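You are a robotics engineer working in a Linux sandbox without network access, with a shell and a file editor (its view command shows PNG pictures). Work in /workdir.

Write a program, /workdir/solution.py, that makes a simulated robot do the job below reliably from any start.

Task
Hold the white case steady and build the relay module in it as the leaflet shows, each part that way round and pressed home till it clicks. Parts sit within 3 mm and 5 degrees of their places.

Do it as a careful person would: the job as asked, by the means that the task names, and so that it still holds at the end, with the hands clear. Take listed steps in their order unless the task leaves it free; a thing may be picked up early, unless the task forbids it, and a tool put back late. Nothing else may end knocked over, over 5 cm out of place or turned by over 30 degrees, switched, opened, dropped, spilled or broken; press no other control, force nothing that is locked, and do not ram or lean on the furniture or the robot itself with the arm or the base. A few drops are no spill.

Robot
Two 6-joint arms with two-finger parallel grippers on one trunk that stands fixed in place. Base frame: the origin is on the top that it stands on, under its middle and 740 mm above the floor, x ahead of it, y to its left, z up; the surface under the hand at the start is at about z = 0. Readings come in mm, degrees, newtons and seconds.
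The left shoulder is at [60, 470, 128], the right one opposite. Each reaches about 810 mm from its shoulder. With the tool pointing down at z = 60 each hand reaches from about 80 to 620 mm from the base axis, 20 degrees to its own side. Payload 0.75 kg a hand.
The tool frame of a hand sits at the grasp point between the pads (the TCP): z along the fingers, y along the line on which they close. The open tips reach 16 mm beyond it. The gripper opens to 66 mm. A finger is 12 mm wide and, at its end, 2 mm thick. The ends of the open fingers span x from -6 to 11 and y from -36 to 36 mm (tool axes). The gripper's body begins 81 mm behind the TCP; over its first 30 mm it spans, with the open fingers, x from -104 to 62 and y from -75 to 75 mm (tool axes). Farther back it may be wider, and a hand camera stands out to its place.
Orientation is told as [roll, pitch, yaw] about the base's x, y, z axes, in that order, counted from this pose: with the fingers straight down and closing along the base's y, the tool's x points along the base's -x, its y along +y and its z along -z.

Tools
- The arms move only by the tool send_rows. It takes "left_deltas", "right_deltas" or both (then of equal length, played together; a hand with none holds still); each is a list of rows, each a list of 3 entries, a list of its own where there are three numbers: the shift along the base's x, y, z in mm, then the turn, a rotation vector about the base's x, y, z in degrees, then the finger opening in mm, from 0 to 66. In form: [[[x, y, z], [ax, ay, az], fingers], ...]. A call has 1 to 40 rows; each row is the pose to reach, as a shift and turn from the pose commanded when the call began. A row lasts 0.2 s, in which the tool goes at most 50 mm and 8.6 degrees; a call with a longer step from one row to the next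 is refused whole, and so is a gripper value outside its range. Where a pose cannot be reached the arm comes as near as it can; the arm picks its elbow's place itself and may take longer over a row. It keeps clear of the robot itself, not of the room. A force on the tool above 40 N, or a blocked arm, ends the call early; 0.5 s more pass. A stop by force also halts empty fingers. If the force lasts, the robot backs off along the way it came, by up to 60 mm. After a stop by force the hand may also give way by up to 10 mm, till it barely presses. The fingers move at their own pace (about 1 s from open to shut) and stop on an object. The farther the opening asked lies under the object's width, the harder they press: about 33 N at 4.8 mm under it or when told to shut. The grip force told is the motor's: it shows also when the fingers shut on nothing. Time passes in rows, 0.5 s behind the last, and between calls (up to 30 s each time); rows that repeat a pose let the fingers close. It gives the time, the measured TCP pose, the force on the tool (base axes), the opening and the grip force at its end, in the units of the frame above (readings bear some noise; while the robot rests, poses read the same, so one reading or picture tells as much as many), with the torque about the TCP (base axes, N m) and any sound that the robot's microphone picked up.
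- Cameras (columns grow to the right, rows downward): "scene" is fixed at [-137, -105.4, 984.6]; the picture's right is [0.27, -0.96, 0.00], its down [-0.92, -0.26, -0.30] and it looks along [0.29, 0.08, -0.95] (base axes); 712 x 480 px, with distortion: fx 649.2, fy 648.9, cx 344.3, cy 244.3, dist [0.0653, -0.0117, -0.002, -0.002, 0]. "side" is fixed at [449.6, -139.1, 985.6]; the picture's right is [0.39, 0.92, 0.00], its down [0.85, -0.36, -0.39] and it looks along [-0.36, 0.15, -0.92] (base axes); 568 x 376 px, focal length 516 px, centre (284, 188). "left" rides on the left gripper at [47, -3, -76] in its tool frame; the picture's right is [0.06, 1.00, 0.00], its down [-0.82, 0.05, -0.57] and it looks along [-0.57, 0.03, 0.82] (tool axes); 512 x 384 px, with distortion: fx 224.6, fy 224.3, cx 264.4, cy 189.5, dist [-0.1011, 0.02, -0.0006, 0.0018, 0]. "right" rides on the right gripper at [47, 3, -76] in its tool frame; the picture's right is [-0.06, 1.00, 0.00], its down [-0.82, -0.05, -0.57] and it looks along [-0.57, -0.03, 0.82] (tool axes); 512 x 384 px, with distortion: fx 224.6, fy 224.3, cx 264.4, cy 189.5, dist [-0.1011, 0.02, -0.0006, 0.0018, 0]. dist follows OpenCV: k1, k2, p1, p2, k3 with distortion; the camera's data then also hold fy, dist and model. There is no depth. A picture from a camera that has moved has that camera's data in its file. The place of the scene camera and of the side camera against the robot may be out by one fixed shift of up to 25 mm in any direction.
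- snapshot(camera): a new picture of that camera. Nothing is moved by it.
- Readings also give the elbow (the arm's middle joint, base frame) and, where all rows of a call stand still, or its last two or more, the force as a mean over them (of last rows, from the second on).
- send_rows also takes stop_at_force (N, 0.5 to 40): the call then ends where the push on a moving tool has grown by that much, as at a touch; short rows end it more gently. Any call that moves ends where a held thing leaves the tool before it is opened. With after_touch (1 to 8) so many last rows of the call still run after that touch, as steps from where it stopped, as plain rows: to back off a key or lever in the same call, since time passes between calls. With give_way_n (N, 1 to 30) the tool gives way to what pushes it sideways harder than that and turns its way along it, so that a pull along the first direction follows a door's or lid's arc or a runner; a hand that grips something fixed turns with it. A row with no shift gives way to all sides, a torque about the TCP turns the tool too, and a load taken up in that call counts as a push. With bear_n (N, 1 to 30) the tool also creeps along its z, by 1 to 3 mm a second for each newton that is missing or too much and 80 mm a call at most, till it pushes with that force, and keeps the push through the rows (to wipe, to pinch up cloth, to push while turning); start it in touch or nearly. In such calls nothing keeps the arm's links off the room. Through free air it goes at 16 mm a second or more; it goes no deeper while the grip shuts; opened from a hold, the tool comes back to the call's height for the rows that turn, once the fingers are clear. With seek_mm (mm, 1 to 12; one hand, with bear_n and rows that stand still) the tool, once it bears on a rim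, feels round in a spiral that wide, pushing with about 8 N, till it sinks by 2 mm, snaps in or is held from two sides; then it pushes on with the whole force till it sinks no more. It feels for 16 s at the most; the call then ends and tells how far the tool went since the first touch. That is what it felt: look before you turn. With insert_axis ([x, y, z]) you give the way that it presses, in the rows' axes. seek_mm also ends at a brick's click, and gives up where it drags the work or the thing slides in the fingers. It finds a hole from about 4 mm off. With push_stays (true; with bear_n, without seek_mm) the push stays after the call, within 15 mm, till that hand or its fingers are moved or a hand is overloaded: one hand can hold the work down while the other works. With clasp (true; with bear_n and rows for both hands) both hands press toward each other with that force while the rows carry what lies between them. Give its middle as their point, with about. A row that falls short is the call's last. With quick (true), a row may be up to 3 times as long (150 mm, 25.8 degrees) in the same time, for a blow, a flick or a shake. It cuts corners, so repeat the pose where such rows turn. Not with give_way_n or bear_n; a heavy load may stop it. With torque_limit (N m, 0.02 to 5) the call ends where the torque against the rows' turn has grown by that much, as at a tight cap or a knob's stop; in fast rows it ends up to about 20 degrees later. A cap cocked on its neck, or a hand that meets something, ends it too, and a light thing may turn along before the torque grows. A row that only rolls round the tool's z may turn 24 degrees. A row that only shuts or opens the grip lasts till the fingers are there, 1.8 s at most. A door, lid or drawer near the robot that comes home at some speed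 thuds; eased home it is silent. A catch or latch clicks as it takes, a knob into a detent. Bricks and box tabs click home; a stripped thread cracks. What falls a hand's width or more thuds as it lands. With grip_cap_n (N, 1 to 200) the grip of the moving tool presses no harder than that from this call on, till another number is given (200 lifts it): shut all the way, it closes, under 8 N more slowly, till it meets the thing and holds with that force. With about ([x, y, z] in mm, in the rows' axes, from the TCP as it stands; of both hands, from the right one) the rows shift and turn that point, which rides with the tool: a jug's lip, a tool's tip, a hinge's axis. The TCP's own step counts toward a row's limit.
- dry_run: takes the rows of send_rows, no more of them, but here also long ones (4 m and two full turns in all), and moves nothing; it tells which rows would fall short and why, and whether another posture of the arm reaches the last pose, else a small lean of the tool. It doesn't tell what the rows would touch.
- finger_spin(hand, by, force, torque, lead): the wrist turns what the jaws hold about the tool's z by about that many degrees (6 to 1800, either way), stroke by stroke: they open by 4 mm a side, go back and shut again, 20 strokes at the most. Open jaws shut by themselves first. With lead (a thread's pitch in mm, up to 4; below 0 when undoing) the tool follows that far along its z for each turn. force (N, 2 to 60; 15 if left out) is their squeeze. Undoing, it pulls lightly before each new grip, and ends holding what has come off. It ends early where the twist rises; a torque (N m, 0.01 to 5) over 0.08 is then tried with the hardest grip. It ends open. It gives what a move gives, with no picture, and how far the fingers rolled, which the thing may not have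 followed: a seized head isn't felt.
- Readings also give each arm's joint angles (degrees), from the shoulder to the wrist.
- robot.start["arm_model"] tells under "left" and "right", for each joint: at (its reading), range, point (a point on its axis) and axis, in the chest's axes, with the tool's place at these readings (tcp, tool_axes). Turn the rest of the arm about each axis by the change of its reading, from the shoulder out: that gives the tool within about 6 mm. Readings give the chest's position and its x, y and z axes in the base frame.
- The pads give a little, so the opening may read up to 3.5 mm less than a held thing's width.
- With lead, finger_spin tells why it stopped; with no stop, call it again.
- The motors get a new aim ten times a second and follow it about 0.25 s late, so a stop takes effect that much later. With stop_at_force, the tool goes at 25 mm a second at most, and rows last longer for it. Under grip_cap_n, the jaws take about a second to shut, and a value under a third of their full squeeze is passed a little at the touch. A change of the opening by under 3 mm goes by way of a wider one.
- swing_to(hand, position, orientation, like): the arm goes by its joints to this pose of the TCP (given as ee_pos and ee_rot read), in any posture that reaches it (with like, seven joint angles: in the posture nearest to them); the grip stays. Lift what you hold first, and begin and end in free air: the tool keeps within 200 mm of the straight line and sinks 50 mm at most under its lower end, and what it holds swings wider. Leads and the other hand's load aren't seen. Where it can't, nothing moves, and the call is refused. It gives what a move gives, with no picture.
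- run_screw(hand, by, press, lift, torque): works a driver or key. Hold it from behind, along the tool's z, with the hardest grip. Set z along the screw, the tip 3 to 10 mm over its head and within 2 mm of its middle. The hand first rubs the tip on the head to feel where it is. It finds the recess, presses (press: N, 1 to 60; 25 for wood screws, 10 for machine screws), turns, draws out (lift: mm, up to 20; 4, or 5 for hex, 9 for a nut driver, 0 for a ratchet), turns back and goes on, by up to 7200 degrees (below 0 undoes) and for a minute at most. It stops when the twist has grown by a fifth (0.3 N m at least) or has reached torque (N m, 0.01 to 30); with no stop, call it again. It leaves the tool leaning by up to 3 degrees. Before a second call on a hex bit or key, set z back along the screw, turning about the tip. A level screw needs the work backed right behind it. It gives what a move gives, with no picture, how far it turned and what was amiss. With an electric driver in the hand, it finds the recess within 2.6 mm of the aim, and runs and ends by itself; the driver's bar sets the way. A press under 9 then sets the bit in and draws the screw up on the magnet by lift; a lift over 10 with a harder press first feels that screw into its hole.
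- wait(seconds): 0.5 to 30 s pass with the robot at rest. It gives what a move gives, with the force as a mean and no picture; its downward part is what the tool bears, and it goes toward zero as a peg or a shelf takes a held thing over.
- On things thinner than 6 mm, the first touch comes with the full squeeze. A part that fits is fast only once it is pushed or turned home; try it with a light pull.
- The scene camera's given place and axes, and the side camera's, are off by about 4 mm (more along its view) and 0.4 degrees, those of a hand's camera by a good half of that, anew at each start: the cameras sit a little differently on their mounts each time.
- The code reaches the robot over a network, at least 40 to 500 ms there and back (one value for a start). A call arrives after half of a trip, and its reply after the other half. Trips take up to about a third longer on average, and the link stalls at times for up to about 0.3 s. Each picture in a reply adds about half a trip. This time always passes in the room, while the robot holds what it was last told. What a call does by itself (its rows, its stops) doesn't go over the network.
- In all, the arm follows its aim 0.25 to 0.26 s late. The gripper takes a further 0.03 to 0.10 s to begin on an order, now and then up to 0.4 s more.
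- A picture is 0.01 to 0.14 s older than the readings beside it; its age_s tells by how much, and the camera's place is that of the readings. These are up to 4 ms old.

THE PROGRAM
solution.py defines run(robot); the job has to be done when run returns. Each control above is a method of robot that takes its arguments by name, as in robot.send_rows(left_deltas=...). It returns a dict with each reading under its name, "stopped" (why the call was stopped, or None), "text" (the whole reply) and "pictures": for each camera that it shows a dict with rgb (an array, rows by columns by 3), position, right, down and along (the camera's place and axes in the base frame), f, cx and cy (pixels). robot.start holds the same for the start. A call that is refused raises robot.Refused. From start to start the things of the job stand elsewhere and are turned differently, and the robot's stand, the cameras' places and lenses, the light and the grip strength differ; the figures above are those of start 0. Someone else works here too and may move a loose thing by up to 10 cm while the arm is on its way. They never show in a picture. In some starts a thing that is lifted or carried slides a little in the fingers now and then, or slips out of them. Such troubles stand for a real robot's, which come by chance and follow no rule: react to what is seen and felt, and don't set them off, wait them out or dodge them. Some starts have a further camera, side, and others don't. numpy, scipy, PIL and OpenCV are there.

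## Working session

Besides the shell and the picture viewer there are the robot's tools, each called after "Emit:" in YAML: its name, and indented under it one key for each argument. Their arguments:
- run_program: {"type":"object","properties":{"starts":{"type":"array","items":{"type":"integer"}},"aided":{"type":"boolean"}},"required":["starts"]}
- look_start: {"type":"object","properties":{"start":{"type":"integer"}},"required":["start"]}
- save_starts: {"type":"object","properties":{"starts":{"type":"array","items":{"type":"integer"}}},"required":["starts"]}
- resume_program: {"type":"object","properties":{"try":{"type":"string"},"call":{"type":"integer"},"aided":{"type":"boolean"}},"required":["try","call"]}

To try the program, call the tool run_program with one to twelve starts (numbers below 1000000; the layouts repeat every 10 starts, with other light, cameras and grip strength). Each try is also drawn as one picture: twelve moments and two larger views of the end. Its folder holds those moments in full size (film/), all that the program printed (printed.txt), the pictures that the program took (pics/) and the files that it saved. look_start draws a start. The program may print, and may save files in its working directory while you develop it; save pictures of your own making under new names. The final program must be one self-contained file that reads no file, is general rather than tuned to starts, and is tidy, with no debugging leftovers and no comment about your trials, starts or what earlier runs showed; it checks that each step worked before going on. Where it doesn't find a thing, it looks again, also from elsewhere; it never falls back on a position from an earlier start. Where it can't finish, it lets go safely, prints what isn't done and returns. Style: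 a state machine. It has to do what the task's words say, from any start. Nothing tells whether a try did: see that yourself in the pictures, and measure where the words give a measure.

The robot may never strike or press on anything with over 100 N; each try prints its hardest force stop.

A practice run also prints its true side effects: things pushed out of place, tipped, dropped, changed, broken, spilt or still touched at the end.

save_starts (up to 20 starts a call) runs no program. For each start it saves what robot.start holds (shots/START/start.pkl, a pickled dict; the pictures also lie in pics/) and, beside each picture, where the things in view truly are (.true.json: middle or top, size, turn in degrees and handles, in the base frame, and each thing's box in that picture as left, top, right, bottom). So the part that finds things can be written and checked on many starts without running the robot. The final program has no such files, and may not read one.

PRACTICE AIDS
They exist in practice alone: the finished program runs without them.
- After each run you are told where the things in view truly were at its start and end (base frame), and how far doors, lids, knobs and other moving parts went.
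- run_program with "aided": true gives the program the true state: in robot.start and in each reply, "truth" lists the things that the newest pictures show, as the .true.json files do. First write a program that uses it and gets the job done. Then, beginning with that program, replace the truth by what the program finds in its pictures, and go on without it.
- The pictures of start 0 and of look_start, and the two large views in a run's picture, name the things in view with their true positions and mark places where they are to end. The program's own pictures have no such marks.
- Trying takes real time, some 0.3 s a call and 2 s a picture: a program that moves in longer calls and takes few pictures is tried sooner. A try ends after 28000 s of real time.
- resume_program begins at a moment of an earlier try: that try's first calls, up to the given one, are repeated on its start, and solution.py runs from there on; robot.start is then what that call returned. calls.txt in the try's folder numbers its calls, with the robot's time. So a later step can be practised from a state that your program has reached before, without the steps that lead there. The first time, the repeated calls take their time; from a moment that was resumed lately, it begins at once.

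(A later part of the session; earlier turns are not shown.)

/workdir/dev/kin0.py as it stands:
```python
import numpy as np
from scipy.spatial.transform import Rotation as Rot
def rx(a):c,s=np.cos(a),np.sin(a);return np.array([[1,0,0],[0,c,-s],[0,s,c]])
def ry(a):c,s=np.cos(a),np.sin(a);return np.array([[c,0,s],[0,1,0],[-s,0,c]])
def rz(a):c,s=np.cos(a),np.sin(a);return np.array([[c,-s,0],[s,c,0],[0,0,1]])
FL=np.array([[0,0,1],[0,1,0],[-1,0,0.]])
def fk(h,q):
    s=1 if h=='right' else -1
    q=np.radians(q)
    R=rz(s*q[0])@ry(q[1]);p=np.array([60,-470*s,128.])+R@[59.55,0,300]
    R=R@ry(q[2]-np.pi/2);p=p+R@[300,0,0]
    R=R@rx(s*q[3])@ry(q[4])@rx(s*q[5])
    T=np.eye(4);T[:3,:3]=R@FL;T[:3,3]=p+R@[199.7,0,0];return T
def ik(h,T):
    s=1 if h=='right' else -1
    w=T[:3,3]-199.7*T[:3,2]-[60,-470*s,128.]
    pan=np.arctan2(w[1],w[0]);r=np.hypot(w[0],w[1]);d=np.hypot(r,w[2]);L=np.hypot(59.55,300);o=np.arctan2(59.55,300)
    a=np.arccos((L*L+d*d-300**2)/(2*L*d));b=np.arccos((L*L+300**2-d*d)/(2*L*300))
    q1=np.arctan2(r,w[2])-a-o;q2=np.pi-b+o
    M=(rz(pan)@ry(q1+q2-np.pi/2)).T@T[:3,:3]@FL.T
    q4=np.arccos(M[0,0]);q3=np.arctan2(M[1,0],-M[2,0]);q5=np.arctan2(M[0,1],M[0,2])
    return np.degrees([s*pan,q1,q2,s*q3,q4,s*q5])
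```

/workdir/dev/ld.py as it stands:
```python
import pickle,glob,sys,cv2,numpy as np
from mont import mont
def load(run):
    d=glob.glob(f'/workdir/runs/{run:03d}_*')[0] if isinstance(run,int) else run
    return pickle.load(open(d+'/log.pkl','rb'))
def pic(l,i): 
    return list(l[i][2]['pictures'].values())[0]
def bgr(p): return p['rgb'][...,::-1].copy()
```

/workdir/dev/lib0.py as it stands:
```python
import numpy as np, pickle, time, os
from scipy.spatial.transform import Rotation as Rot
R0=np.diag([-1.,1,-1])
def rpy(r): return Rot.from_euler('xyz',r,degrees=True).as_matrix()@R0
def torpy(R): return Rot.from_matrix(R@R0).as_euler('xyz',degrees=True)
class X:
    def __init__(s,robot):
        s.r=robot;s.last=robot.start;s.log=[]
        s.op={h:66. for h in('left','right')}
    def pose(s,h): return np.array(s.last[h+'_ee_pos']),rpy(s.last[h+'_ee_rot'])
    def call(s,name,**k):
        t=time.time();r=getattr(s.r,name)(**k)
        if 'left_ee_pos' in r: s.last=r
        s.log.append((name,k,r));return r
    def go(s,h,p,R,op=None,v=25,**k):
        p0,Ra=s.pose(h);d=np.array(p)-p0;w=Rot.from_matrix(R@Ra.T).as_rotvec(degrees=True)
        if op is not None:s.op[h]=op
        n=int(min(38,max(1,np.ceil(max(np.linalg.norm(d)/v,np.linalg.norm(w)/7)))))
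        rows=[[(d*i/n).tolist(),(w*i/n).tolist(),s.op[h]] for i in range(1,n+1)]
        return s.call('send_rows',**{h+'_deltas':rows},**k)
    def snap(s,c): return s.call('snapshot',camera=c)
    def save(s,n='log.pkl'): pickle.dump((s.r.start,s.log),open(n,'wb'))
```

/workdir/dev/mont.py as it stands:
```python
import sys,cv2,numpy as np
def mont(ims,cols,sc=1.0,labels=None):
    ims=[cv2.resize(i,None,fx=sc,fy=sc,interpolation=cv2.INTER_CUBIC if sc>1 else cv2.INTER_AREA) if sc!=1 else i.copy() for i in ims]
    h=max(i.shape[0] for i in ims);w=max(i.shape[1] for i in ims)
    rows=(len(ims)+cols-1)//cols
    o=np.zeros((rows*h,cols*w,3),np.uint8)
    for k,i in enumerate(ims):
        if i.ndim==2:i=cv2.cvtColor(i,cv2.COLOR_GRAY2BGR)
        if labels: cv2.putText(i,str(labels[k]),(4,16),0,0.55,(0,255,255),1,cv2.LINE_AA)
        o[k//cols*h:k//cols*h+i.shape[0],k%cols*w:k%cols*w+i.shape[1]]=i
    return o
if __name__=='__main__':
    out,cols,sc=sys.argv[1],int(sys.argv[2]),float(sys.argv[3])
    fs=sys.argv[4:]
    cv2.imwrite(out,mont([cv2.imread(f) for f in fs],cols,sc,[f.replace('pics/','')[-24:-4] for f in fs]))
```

Emit:
run_program:
  starts: [8]

```text
start 8: the program ran to its end; ended at 65 s after 71 calls; force stops 0; side effects: none; picture: runs/005_start8/film.png
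truly, at the start (base frame, mm): white module case middle [174.0, -5.0, 7.0], turned -90.0 degrees; green relay board middle [61.0, 297.0, 28.0], turned -71.0 degrees; orange relay middle [262.0, -177.0, 21.0], turned -87.0 degrees; blue relay middle [268.0, -272.0, 21.0], turned -87.0 degrees; blue relay middle [265.0, -224.0, 21.0], turned -87.0 degrees; orange relay middle [271.0, -320.0, 21.0], turned -87.0 degrees; silver converter module middle [204.0, -220.0, 20.0], turned -87.0 degrees; red radio module middle [202.0, -176.0, 22.0], turned -87.0 degrees; yellow fuse middle [207.0, -258.0, 19.0], turned -87.0 degrees; grey module hood middle [193.0, 270.0, 24.0], turned -103.0 degrees; black display middle [210.0, -318.0, 15.0], turned -87.0 degrees; green terminal plug middle [-9.0, -127.0, 7.0], turned -65.0 degrees; green terminal plug middle [79.0, -178.0, 7.0], turned -126.0 degrees; green terminal plug middle [18.0, -224.0, 7.0], turned 79.0 degrees; green terminal plug middle [4.0, -292.0, 7.0], turned 78.0 degrees; leaflet middle [486.0, 7.0, 133.0], turned -79.0 degrees
truly, at the end (base frame, mm): white module case middle [174.0, -5.0, 7.0], turned -90.0 degrees; green relay board middle [61.0, 297.0, 28.0], turned -71.0 degrees; orange relay middle [262.0, -177.0, 21.0], turned -87.0 degrees; blue relay middle [268.0, -272.0, 21.0], turned -87.0 degrees; blue relay middle [265.0, -224.0, 21.0], turned -87.0 degrees; orange relay middle [271.0, -320.0, 21.0], turned -87.0 degrees; silver converter module middle [204.0, -220.0, 20.0], turned -87.0 degrees; red radio module middle [202.0, -176.0, 22.0], turned -87.0 degrees; yellow fuse middle [207.0, -258.0, 19.0], turned -87.0 degrees; grey module hood middle [193.0, 270.0, 24.0], turned -103.0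 degrees; black display middle [210.0, -318.0, 15.0], turned -87.0 degrees; green terminal plug middle [-9.0, -127.0, 7.0], turned -65.0 degrees; green terminal plug middle [79.0, -178.0, 7.0], turned -126.0 degrees; green terminal plug middle [18.0, -224.0, 7.0], turned 79.0 degrees; green terminal plug middle [4.0, -292.0, 7.0], turned 78.0 degrees; plate rest middle [61.0, 297.0, 6.0], turned -71.0 degrees
md [180. -26.  90.] meas [178.1 -28.1  76. ] dq [-0.07  1.6   0.24  0.56  0.01 -0.14] F [2.1, 10.4, 0.0] 
ax1 -8 cmd [180. -28.  90.] meas [178.2 -30.   76. ] dq [-0.12  1.64  0.2   0.66  0.03 -0.22] F [3.1, 11.5, 0.1] 
ax1 -10 cmd [180. -30.  90.] meas [178.1 -32.2  75.7] dq [-0.08  1.62  0.3   0.56 -0.06 -0.15] F [2.1, 11.1, -0.3] 
ax1 0 cmd [180. -20.  90.] meas [179.7 -24.1  85. ] dq [-0.34 -0.17  1.28  0.59 -0.65 -0.51] F [-2.6, -8.6, -1.4] 
ax2 1 cmd [180. -20.  91.] meas [179.4 -24.   86. ] dq [-0.3  -0.17  1.28  0.59 -0.65 -0.47] F [-2.7, -9.1, -2.5] 
ax2 2 cmd [180. -20.  92.] meas [179.7 -23.4  87.1] dq [-0.31 -0.05  1.07  0.59 -0.56 -0.49] F [-2.0, -8.4, -1.9] 
ax2 3 cmd [180. -20.  93.] meas [179.9 -22.8  89. ] dq [-0.32  0.01  0.79  0.59 -0.34 -0.49] F [-3.0, -9.6, -1.6] 
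ax2 4 cmd [180. -20.  94.] meas [179.8 -22.9  89.2] dq [-0.31  0.03  0.91  0.59 -0.49 -0.48] F [-1.4, -7.9, -2.4] 
ax2 6 cmd [180. -20.  96.] meas [179.6 -23.2  89.9] dq [-0.29  0.17  0.95  0.57 -0.46 -0.45] F [-2.4, -7.3, -2.1] 
ax2 8 cmd [180. -20.  98.] meas [179.6 -23.3  90.6] dq [-0.33  0.29  1.01  0.66 -0.54 -0.51] F [-1.9, -7.6, -3.5] 
ax2 10 cmd [180. -20. 100.] meas [179.4 -23.4  91.9] dq [-0.3   0.42  0.93  0.64 -0.4  -0.47] F [-1.2, -6.6, -3.1] 
ax2 8 cmd [180. -20.  98.] meas [179.4 -22.8  92.5] dq [-0.29  0.33  0.57  0.65 -0.04 -0.46] F [0.2, -2.6, -0.7] 
ax2 6 cmd [180. -20.  96.] meas [179.5 -22.2  92.4] dq [-0.24  0.2   0.39  0.56  0.06 -0.4 ] F [0.5, 1.6, 0.7] 
ax2 4 cmd [180. -20.  94.] meas [179.8 -21.4  92.2] dq [-0.27  0.07  0.25  0.59  0.03 -0.43] F [0.8, 4.4, 2.3] 
ax2 2 cmd [180. -20.  92.] meas [179.7 -21.2  91.4] dq [-0.25 -0.03  0.18  0.6   0.11 -0.42] F [1.8, 4.5, 3.7] 
ax2 0 cmd [180. -20.  90.] meas [179.8 -21.1  90.3] dq [-0.26 -0.13  0.15  0.61  0.13 -0.44] F [1.7, 2.9, 3.3] 
ax2 -2 cmd [180. -20.  88.] meas [179.8 -21.4  88.2] dq [-0.28 -0.24  0.35  0.63 -0.06 -0.46] F [1.0, 3.6, 3.0] 
ax2 -4 cmd [180. -20.  86.] meas [180.  -20.9  87.5] dq [-0.29 -0.28  0.16  0.64  0.08 -0.48] F [1.4, 2.1, 4.4] 
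ax2 -6 cmd [180. -20.  84.] meas [180.1 -20.7  86.3] dq [-0.3  -0.35  0.12  0.65  0.09 -0.5 ] F [0.5, 1.7, 3.4] 
ax2 -8 cmd [180. -20.  82.] meas [180.2 -20.4  84.5] dq [-0.26 -0.32  0.01  0.54  0.15 -0.43] F [1.0, 2.4, 2.6] 
ax2 -10 cmd [180. -20.  80.] meas [179.6 -20.8  82.7] dq [-0.2  -0.43  0.16  0.54  0.11 -0.37] F [0.8, 1.5, 4.1] 
ax2 0 cmd [180. -20.  90.] meas [179.  -23.4  83.6] dq [-0.18  0.13  1.07  0.47 -0.56 -0.32] F [-2.6, -7.2, -2.6]
```

```bash
cd /workdir; head -42 runs/005_start8/printed.txt | sed 's/cmd \[[^]]*\]//'
```

```text
go  meas [179.5 -25.6  88.4] dq [-0.33 -0.79  1.6   0.5  -0.57 -0.08] F [-2.6, -9.8, -2.5] 
still  meas [179.6 -24.5  88.8] dq [-0.31 -0.68  1.33  0.51 -0.52 -0.16] F [-3.4, -9.7, -1.3] 
still  meas [179.6 -24.3  89. ] dq [-0.3  -0.65  1.25  0.51 -0.46 -0.15] F [-1.9, -8.7, -0.7] 
[179.4 -23.2  89.1]
ax0 1  meas [179.4 -23.1  89.1] dq [-0.12 -0.56  1.09  0.52 -0.49 -0.08] F [-3.2, -9.2, -1.4] 
ax0 2  meas [180.  -22.8  89. ] dq [-0.11 -0.45  0.93  0.62 -0.33 -0.19] F [-2.6, -10.0, -1.2] 
ax0 3  meas [180.6 -22.6  89. ] dq [-0.05 -0.43  0.91  0.62 -0.32 -0.13] F [-2.7, -10.5, -2.6] 
ax0 4  meas [182.2 -22.9  88.8] dq [-0.13 -0.45  0.97  0.61 -0.36 -0.21] F [-3.2, -9.5, -2.1] 
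ax0 6  meas [184.2 -23.1  88.7] dq [-0.14 -0.48  1.04  0.61 -0.4  -0.22] F [-2.6, -9.3, -2.2] 
ax0 8  meas [186.3 -22.8  88.1] dq [-0.14 -0.38  1.    0.61 -0.46 -0.22] F [-3.0, -9.1, -1.8] 
ax0 10  meas [187.9 -23.2  88. ] dq [-0.11 -0.47  1.17  0.61 -0.53 -0.19] F [-3.2, -8.8, -1.3] 
ax0 8  meas [188.  -22.9  88.1] dq [-0.35 -0.31  0.89  0.61 -0.41 -0.43] F [-2.3, -9.0, -1.2] 
ax0 6  meas [187.1 -22.5  88.2] dq [-0.47 -0.19  0.67  0.61 -0.32 -0.64] F [0.4, -2.4, 0.9] 
ax0 4  meas [184.9 -22.   88.1] dq [-0.42 -0.1   0.55  0.61 -0.29 -0.6 ] F [-0.1, -2.1, 0.2] 
ax0 2  meas [183.1 -21.3  88. ] dq [-0.42  0.1   0.24  0.6  -0.08 -0.6 ] F [1.9, 3.4, 2.0] 
ax0 0  meas [180.6 -20.7  87.7] dq [-0.34  0.2   0.13  0.61 -0.08 -0.52] F [2.1, 2.2, 2.2] 
ax0 -2  meas [179.  -20.3  87.7] dq [-0.38  0.29 -0.01  0.61 -0.03 -0.55] F [1.7, 3.8, 3.2] 
ax0 -4  meas [176.5 -21.7  85.6] dq [-0.35  0.4   0.24  0.57  0.01 -0.51] F [1.6, 6.0, 3.1] 
ax0 -6  meas [174.9 -21.4  85.7] dq [-0.39  0.46  0.11  0.57  0.07 -0.55] F [1.9, 4.9, 1.4] 
ax0 -8  meas [172.6 -21.7  84.5] dq [-0.36  0.53  0.25  0.57 -0.03 -0.53] F [1.9, 6.2, 1.7] 
ax0 -10  meas [170.3 -21.7  83.8] dq [-0.32  0.62  0.24  0.57 -0.02 -0.49] F [2.4, 6.8, 2.5] 
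ax0 0  meas [177.4 -23.7  83.6] dq [-0.04  0.14  1.07  0.55 -0.35 -0.1 ] F [-2.2, -7.1, -2.6] 
ax1 1  meas [178.  -22.5  84.7] dq [-0.11  0.    1.06  0.57 -0.41 -0.18] F [-3.4, -9.0, -3.3] 
ax1 2  meas [178.  -21.7  85.4] dq [-0.12 -0.14  1.16  0.58 -0.46 -0.19] F [-2.5, -8.0, -1.6] 
ax1 3  meas [178.7 -20.4  87.5] dq [-0.2  -0.38  1.12  0.61 -0.49 -0.28] F [-3.2, -9.5, -2.1] 
ax1 4  meas [179.  -19.6  88.2] dq [-0.25 -0.51  1.19  0.62 -0.53 -0.33] F [-2.5, -10.8, -1.6] 
ax1 6  meas [179.5 -17.3  87.8] dq [-0.29 -0.41  1.11  0.61 -0.55 -0.37] F [-3.1, -9.8, -1.3] 
ax1 8  meas [180.  -15.5  87.6] dq [-0.36 -0.42  1.16  0.61 -0.59 -0.43] F [-3.7, -10.8, -1.7] 
ax1 10  meas [180.3 -13.5  88.5] dq [-0.39 -0.46  1.05  0.61 -0.44 -0.56] F [-2.3, -9.7, -2.5] 
ax1 8  meas [180.2 -12.8  88.2] dq [-0.3  -0.    0.37  0.62 -0.31 -0.47] F [0.1, 0.1, 1.2] 
ax1 6  meas [179.4 -15.   85.8] dq [-0.2   0.39  0.2   0.58 -0.04 -0.36] F [1.6, 6.4, 2.0] 
ax1 4  meas [178.9 -17.1  83. ] dq [-0.17  0.78  0.12  0.65  0.06 -0.35] F [2.4, 7.3, 1.3] 
ax1 2  meas [178.6 -19.   80.5] dq [-0.12  1.14  0.05  0.62  0.07 -0.2 ] F [2.0, 9.6, 0.9] 
ax1 0  meas [178.4 -21.2  77.8] dq [-0.09  1.52 -0.03  0.58  0.16 -0.15] F [2.7, 10.3, 0.2] 
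ax1 -2  meas [178.  -24.   75.5] dq [-0.06  1.71  0.15  0.56  0.1  -0.12] F [2.7, 12.3, -0.9] 
ax1 -4  meas [178.2 -25.8  75.8] dq [-0.08  1.67  0.16  0.56  0.03 -0.14] F [3.5, 11.3, 0.0] 
ax1 -6  meas [178.1 -28.1  76. ] dq [-0.07  1.6   0.24  0.56  0.01 -0.14] F [2.1, 10.4, 0.0] 
ax1 -8  meas [178.2 -30.   76. ] dq [-0.12  1.64  0.2   0.66  0.03 -0.22] F [3.1, 11.5, 0.1] 
ax1 -10  meas [178.1 -32.2  75.7] dq [-0.08  1.62  0.3   0.56 -0.06 -0.15] F [2.1, 11.1, -0.3] 
ax1 0  meas [179.7 -24.1  85. ] dq [-0.34 -0.17  1.28  0.59 -0.65 -0.51] F [-2.6, -8.6, -1.4] 
ax2 1  meas [179.4 -24.   86. ] dq [-0.3  -0.17  1.28  0.59 -0.65 -0.47] F [-2.7, -9.1, -2.5] 
ax2 2  meas [179.7 -23.4  87.1] dq [-0.31 -0.05  1.07  0.59 -0.56 -0.49] F [-2.0, -8.4, -1.9] 
```

```bash
cd /workdir/dev; cat >> kin0.py <<'E'
def jac(h,q):
    T=fk(h,q);J=np.zeros((6,6))
    for i in range(6):
        d=np.zeros(6);d[i]=.01;U=fk(h,q+d)
        J[:3,i]=(U[:3,3]-T[:3,3])/1000/np.radians(.01);J[3:,i]=Rot.from_matrix(U[:3,:3]@T[:3,:3].T).as_rotvec()/np.radians(.01)
    return J
def TT(p,R):T=np.eye(4);T[:3,:3]=R;T[:3,3]=p;return T
E
cd ..; cat dev/lib0.py dev/kin0.py > solution.py; cat >> solution.py <<'E'
def run(robot):
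    x=X(robot);rng=np.random.default_rng(0)
    cmd={h:TT(*x.pose(h)) for h in('left','right')};rec=[]
    def send(Ts):
        k={}
        for h in Ts:k[h+'_deltas']=[[(T[:3,3]-cmd[h][:3,3]).tolist(),Rot.from_matrix(T[:3,:3]@cmd[h][:3,:3].T).as_rotvec(degrees=True).tolist(),66] for T in Ts[h]];cmd[h]=Ts[h][-1]
        r=x.call('send_rows',**k)
        rec.append((len(x.log)-1,{h:ik(h,cmd[h]) for h in cmd}))
        if r['stopped'] or 'reach' in r['text']:print(r['text'][-300:])
    def line(A,B,n):
        w=Rot.from_matrix(B[:3,:3]@A[:3,:3].T).as_rotvec()
        return [TT(A[:3,3]+(B[:3,3]-A[:3,3])*i/n,Rot.from_rotvec(w*i/n).as_matrix()@A[:3,:3]) for i in range(1,n+1)]
    for B in ({'left':TT([200,200,130],rpy([0,0,-60])),'right':TT([180,-20,100],rpy([0,0,80]))},{'left':TT([180,20,100],rpy([0,0,0])),'right':TT([220,-250,100],rpy([0,0,60]))}):
        send({h:line(cmd[h],B[h],16) for h in B})
        q0={h:ik(h,B[h]) for h in B}
        for k in range(24):
            d=rng.choice([-1,1],6)*rng.uniform(0,1,6)*[1.5,2.2,2,2.5,2,2.5]
            if k%3==2:d=d0+(d0-dp)*.3
            dp=d0 if k else d;d0=d
            send({h:[fk(h,q0[h]+d)]*1 for h in B})
            if k%2==0:
                for h in B:
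                    if k<12 and B[h][1,3]**2<900:x.snap(h)
                send({h:[cmd[h]]*6 for h in B})
    x.save();pickle.dump(rec,open('rec.pkl','wb'))
E
```

```text
(no output)
```

Emit:
run_program:
  starts: [8,9]

```text
start 8: the program crashed; ended at 23 s after 21 calls; force stops 0; side effects: none; picture: runs/006_start8/film.png
truly, at the start (base frame, mm): white module case middle [174.0, -5.0, 7.0], turned -90.0 degrees; green relay board middle [61.0, 297.0, 28.0], turned -71.0 degrees; orange relay middle [262.0, -177.0, 21.0], turned -87.0 degrees; blue relay middle [268.0, -272.0, 21.0], turned -87.0 degrees; blue relay middle [265.0, -224.0, 21.0], turned -87.0 degrees; orange relay middle [271.0, -320.0, 21.0], turned -87.0 degrees; silver converter module middle [204.0, -220.0, 20.0], turned -87.0 degrees; red radio module middle [202.0, -176.0, 22.0], turned -87.0 degrees; yellow fuse middle [207.0, -258.0, 19.0], turned -87.0 degrees; grey module hood middle [193.0, 270.0, 24.0], turned -103.0 degrees; black display middle [210.0, -318.0, 15.0], turned -87.0 degrees; green terminal plug middle [-9.0, -127.0, 7.0], turned -65.0 degrees; green terminal plug middle [79.0, -178.0, 7.0], turned -126.0 degrees; green terminal plug middle [18.0, -224.0, 7.0], turned 79.0 degrees; green terminal plug middle [4.0, -292.0, 7.0], turned 78.0 degrees; leaflet middle [486.0, 7.0, 133.0], turned -79.0 degrees
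truly, at the end (base frame, mm): white module case middle [174.0, -5.0, 7.0], turned -90.0 degrees; green relay board middle [61.0, 297.0, 28.0], turned -71.0 degrees; orange relay middle [262.0, -177.0, 21.0], turned -87.0 degrees; blue relay middle [268.0, -272.0, 21.0], turned -87.0 degrees; blue relay middle [265.0, -224.0, 21.0], turned -87.0 degrees; orange relay middle [271.0, -320.0, 21.0], turned -87.0 degrees; silver converter module middle [204.0, -220.0, 20.0], turned -87.0 degrees; red radio module middle [202.0, -176.0, 22.0], turned -87.0 degrees; yellow fuse middle [207.0, -258.0, 19.0], turned -87.0 degrees; grey module hood middle [193.0, 270.0, 24.0], turned -103.0 degrees; black display middle [210.0, -318.0, 15.0], turned -87.0 degrees; green terminal plug middle [-9.0, -127.0, 7.0], turned -65.0 degrees; green terminal plug middle [79.0, -178.0, 7.0], turned -126.0 degrees; green terminal plug middle [18.0, -224.0, 7.0], turned 79.0 degrees; green terminal plug middle [4.0, -292.0, 7.0], turned 78.0 degrees; plate rest middle [61.0, 297.0, 6.0], turned -71.0 degrees
Traceback (most recent call last):
  File "solution.py", line 71, in run
    send({h:[fk(h,q0[h]+d)]*1 for h in B})
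    ~~~~^^^^^^^^^^^^^^^^^^^^^^^^^^^^^^^^^^
  File "solution.py", line 58, in send
    r=x.call('send_rows',**k)
  File "solution.py", line 12, in call
    t=time.time();r=getattr(s.r,name)(**k)
                    ~~~~~~~~~~~~~~~~~^^^^^
Refused: row 1 steps farther than a row can; nothing moved

start 9: the program crashed; ended at 22 s after 21 calls; force stops 0; side effects: none; picture: runs/006_start9/film.png
truly, at the start (base frame, mm): white module case middle [162.0, 31.0, 7.0], turned -122.0 degrees; green relay board middle [50.0, 249.0, 28.0], turned -98.0 degrees; orange relay middle [267.0, -208.0, 21.0], turned -99.0 degrees; blue relay middle [251.0, -302.0, 21.0], turned -99.0 degrees; blue relay middle [259.0, -255.0, 21.0], turned -99.0 degrees; orange relay middle [244.0, -350.0, 21.0], turned -99.0 degrees; silver converter module middle [201.0, -237.0, 20.0], turned -99.0 degrees; red radio module middle [208.0, -194.0, 22.0], turned -99.0 degrees; yellow fuse middle [195.0, -275.0, 19.0], turned -99.0 degrees; grey module hood middle [276.0, 300.0, 24.0], turned -79.0 degrees; black display middle [185.0, -334.0, 15.0], turned -99.0 degrees; green terminal plug middle [93.0, -120.0, 7.0], turned -98.0 degrees; green terminal plug middle [153.0, -136.0, 7.0], turned -73.0 degrees; green terminal plug middle [123.0, -206.0, 7.0], turned 103.0 degrees; green terminal plug middle [90.0, -254.0, 7.0], turned 70.0 degrees; leaflet middle [511.0, 85.0, 133.0], turned -87.0 degrees
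truly, at the end (base frame, mm): white module case middle [162.0, 31.0, 7.0], turned -122.0 degrees; green relay board middle [50.0, 249.0, 28.0], turned -98.0 degrees; orange relay middle [267.0, -208.0, 21.0], turned -99.0 degrees; blue relay middle [251.0, -302.0, 21.0], turned -99.0 degrees; blue relay middle [259.0, -255.0, 21.0], turned -99.0 degrees; orange relay middle [244.0, -350.0, 21.0], turned -99.0 degrees; silver converter module middle [201.0, -237.0, 20.0], turned -99.0 degrees; red radio module middle [208.0, -194.0, 22.0], turned -99.0 degrees; yellow fuse middle [195.0, -275.0, 19.0], turned -99.0 degrees; grey module hood middle [276.0, 300.0, 24.0], turned -79.0 degrees; black display middle [185.0, -334.0, 15.0], turned -99.0 degrees; green terminal plug middle [93.0, -120.0, 7.0], turned -98.0 degrees; green terminal plug middle [153.0, -136.0, 7.0], turned -73.0 degrees; green terminal plug middle [123.0, -206.0, 7.0], turned 103.0 degrees; green terminal plug middle [90.0, -254.0, 7.0], turned 70.0 degrees; plate rest middle [50.0, 249.0, 6.0], turned -98.0 degrees
Traceback (most recent call last):
  File "solution.py", line 71, in run
    send({h:[fk(h,q0[h]+d)]*1 for h in B})
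    ~~~~^^^^^^^^^^^^^^^^^^^^^^^^^^^^^^^^^^
  File "solution.py", line 58, in send
    r=x.call('send_rows',**k)
  File "solution.py", line 12, in call
    t=time.time();r=getattr(s.r,name)(**k)
                    ~~~~~~~~~~~~~~~~~^^^^^
Refused: row 1 steps farther than a row can; nothing moved
```

```bash
cd /workdir; sed -i 's/send({h:\[fk(h,q0\[h\]+d)\]\*1 for h in B})/send({h:line(cmd[h],fk(h,q0[h]+d),2) for h in B})/' solution.py
```

```text
(no output)
```

Emit:
run_program:
  starts: [8,9]
  aided: true

```text
start 8: the program ran to its end; ended at 109 s after 86 calls; force stops 0; side effects: none; picture: runs/007_start8/film.png
truly, at the start (base frame, mm): white module case middle [174.0, -5.0, 7.0], turned -90.0 degrees; green relay board middle [61.0, 297.0, 28.0], turned -71.0 degrees; orange relay middle [262.0, -177.0, 21.0], turned -87.0 degrees; blue relay middle [268.0, -272.0, 21.0], turned -87.0 degrees; blue relay middle [265.0, -224.0, 21.0], turned -87.0 degrees; orange relay middle [271.0, -320.0, 21.0], turned -87.0 degrees; silver converter module middle [204.0, -220.0, 20.0], turned -87.0 degrees; red radio module middle [202.0, -176.0, 22.0], turned -87.0 degrees; yellow fuse middle [207.0, -258.0, 19.0], turned -87.0 degrees; grey module hood middle [193.0, 270.0, 24.0], turned -103.0 degrees; black display middle [210.0, -318.0, 15.0], turned -87.0 degrees; green terminal plug middle [-9.0, -127.0, 7.0], turned -65.0 degrees; green terminal plug middle [79.0, -178.0, 7.0], turned -126.0 degrees; green terminal plug middle [18.0, -224.0, 7.0], turned 79.0 degrees; green terminal plug middle [4.0, -292.0, 7.0], turned 78.0 degrees; leaflet middle [486.0, 7.0, 133.0], turned -79.0 degrees
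truly, at the end (base frame, mm): white module case middle [174.0, -5.0, 7.0], turned -90.0 degrees; green relay board middle [61.0, 297.0, 28.0], turned -71.0 degrees; orange relay middle [262.0, -177.0, 21.0], turned -87.0 degrees; blue relay middle [268.0, -272.0, 21.0], turned -87.0 degrees; blue relay middle [265.0, -224.0, 21.0], turned -87.0 degrees; orange relay middle [271.0, -320.0, 21.0], turned -87.0 degrees; silver converter module middle [204.0, -220.0, 20.0], turned -87.0 degrees; red radio module middle [202.0, -176.0, 22.0], turned -87.0 degrees; yellow fuse middle [207.0, -258.0, 19.0], turned -87.0 degrees; grey module hood middle [193.0, 270.0, 24.0], turned -103.0 degrees; black display middle [210.0, -318.0, 15.0], turned -87.0 degrees; green terminal plug middle [-9.0, -127.0, 7.0], turned -65.0 degrees; green terminal plug middle [79.0, -178.0, 7.0], turned -126.0 degrees; green terminal plug middle [18.0, -224.0, 7.0], turned 79.0 degrees; green terminal plug middle [4.0, -292.0, 7.0], turned 78.0 degrees; parts holder middle [238.0, -250.0, 6.0], turned -87.0 degrees

start 9: the program ran to its end; ended at 104 s after 86 calls; force stops 0; side effects: none; picture: runs/007_start9/film.png
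truly, at the start (base frame, mm): white module case middle [162.0, 31.0, 7.0], turned -122.0 degrees; green relay board middle [50.0, 249.0, 28.0], turned -98.0 degrees; orange relay middle [267.0, -208.0, 21.0], turned -99.0 degrees; blue relay middle [251.0, -302.0, 21.0], turned -99.0 degrees; blue relay middle [259.0, -255.0, 21.0], turned -99.0 degrees; orange relay middle [244.0, -350.0, 21.0], turned -99.0 degrees; silver converter module middle [201.0, -237.0, 20.0], turned -99.0 degrees; red radio module middle [208.0, -194.0, 22.0], turned -99.0 degrees; yellow fuse middle [195.0, -275.0, 19.0], turned -99.0 degrees; grey module hood middle [276.0, 300.0, 24.0], turned -79.0 degrees; black display middle [185.0, -334.0, 15.0], turned -99.0 degrees; green terminal plug middle [93.0, -120.0, 7.0], turned -98.0 degrees; green terminal plug middle [153.0, -136.0, 7.0], turned -73.0 degrees; green terminal plug middle [123.0, -206.0, 7.0], turned 103.0 degrees; green terminal plug middle [90.0, -254.0, 7.0], turned 70.0 degrees; leaflet middle [511.0, 85.0, 133.0], turned -87.0 degrees
truly, at the end (base frame, mm): white module case middle [162.0, 31.0, 7.0], turned -122.0 degrees; green relay board middle [50.0, 249.0, 28.0], turned -98.0 degrees; orange relay middle [267.0, -208.0, 21.0], turned -99.0 degrees; blue relay middle [251.0, -302.0, 21.0], turned -99.0 degrees; blue relay middle [259.0, -255.0, 21.0], turned -99.0 degrees; orange relay middle [244.0, -350.0, 21.0], turned -99.0 degrees; silver converter module middle [201.0, -237.0, 20.0], turned -99.0 degrees; red radio module middle [208.0, -194.0, 22.0], turned -99.0 degrees; yellow fuse middle [195.0, -275.0, 19.0], turned -99.0 degrees; grey module hood middle [276.0, 300.0, 24.0], turned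 -79.0 degrees; black display middle [185.0, -334.0, 15.0], turned -99.0 degrees; green terminal plug middle [93.0, -120.0, 7.0], turned -98.0 degrees; green terminal plug middle [153.0, -136.0, 7.0], turned -73.0 degrees; green terminal plug middle [123.0, -206.0, 7.0], turned 103.0 degrees; green terminal plug middle [90.0, -254.0, 7.0], turned 70.0 degrees; parts holder middle [228.0, -274.0, 6.0], turned -99.0 degrees
```

```bash
cd /workdir/dev; cat > plot.py <<'E'
import numpy as np,cv2
def sc(series,title='',w=300,h=220,line=False):
    o=np.full((h,w,3),255,np.uint8);X=np.concatenate([s[0] for s in series]);Y=np.concatenate([s[1] for s in series])
    x0,x1,y0,y1=X.min(),X.max()+1e-9,Y.min(),Y.max()+1e-9
    f=lambda x,y:(int(10+(x-x0)/(x1-x0)*(w-20)),int(h-22-(y-y0)/(y1-y0)*(h-44)))
    if y0<0<y1:cv2.line(o,f(x0,0),f(x1,0),(200,)*3)
    if x0<0<x1:cv2.line(o,f(0,y0),f(0,y1),(200,)*3)
    for s,c in zip(series,[(255,0,0),(0,0,255),(0,150,0),(0,150,200),(150,0,150),(0,0,0)]*3):
        P=[f(x,y) for x,y in zip(*s)]
        for p in P:cv2.circle(o,p,2,c,-1)
        if line:cv2.polylines(o,[np.array(P)],False,c)
    cv2.putText(o,f'{title} y {y0:.2f}..{y1:.2f}',(2,12),0,.42,(0,0,0));cv2.putText(o,f'x {x0:.2f}..{x1:.2f}',(2,h-5),0,.42,(0,0,0))
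    cv2.rectangle(o,(0,0),(w-1,h-1),(0,0,0));return o
E
python3 - <<'E'
from ld import *
from kin0 import *
from lib0 import rpy
from plot import sc
np.set_printoptions(precision=2,suppress=True,linewidth=150)
ims=[]
for st in (8,9):
  d=f'/workdir/runs/007_start{st}';s,l=load(d);rec=pickle.load(open(d+'/rec.pkl','rb'))
  for h in('left','right'):
    U=[];TAU=[];MV=[];ST=[];qp=None
    for i,c in rec:
        r=l[i][2];q=ik(h,TT(r[h+'_ee_pos'],rpy(r[h+'_ee_rot'])))
        U.append(c[h]-q);TAU.append(jac(h,q).T@np.r_[r[h+'_contact_force'],r[h+'_wrist_torque']]);MV.append(q-qp if qp is not None else q*0);qp=q;ST.append(len(l[i][1][h+'_deltas']))
    U,TAU,MV,ST=map(np.array,(U,TAU,MV,ST));n=len(U)//2
    for half in (slice(1,n),slice(n+1,None)):
        u,t,m,k=U[half],TAU[half],MV[half],ST[half]
        fit=[np.polyfit(u[:,j],t[:,j],1) for j in range(6)]
        print(st,h,'K Nm/deg',np.array([f[0] for f in fit]),'u0',np.array([-f[1]/f[0] for f in fit]),'res',np.array([np.std(t[:,j]-np.polyval(fit[j],u[:,j])) for j in range(6)]))
    if st==8 or h=='right':
      for j in range(6):
        ims.append(sc([(MV[a,j][ST[a]==b],U[a,j][ST[a]==b]) for a in (slice(1,n),slice(n+1,None)) for b in (2,6)],f'{st}{h[0]} j{j} u/mv',w=280))
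      for j in range(6):
        ims.append(sc([(U[a,j],TAU[a,j]) for a in (slice(1,n),slice(n+1,None))],f'{st}{h[0]} j{j} tau/u',w=280))
cv2.imwrite('../v/a.png',mont(ims,6))
E
```

```text
8 left K Nm/deg [-0.57 -0.82 -3.65  0.04  0.56 -0.02] u0 [ 0.96  1.01  0.53 -2.28 -1.49  1.35] res [0.18 0.61 0.63 0.14 0.64 0.03]
8 left K Nm/deg [-0.94 -0.38 -4.92 -0.08  3.03 -0.04] u0 [-0.15  0.97 -0.98  0.41  0.34 -0.4 ] res [0.2  0.94 0.7  0.13 1.06 0.03]
8 right K Nm/deg [-0.59 -1.02 -3.78 -0.12  0.95 -0.09] u0 [ 0.26 -0.06 -0.66 -0.16  0.33  0.31] res [0.25 0.86 1.03 0.11 0.8  0.03]
8 right K Nm/deg [-0.21 -0.26 -3.79 -0.08  0.01 -0.04] u0 [ 0.04  0.66 -0.36 -0.9  38.55  0.55] res [0.19 0.53 0.76 0.12 0.86 0.03]
9 left K Nm/deg [-0.4  -0.75 -2.6  -0.08  0.15 -0.05] u0 [ 0.78  0.85  0.31 -1.11 -1.    1.11] res [0.17 0.52 0.9  0.12 0.64 0.03]
9 left K Nm/deg [-0.71 -0.4  -3.   -0.04  0.68 -0.04] u0 [-0.3   1.21 -0.72  0.46  0.31 -0.46] res [0.26 0.87 1.43 0.12 1.18 0.03]
9 right K Nm/deg [-0.43 -1.15 -1.99 -0.11  0.46 -0.05] u0 [ 0.21 -0.06 -0.96 -0.43  0.52  0.48] res [0.21 0.95 1.41 0.1  0.84 0.03]
9 right K Nm/deg [-0.31 -0.4  -3.34 -0.28  1.14 -0.04] u0 [ 0.23  0.9  -0.59 -0.79 -0.12  0.58] res [0.15 0.64 1.07 0.13 0.86 0.04]
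```

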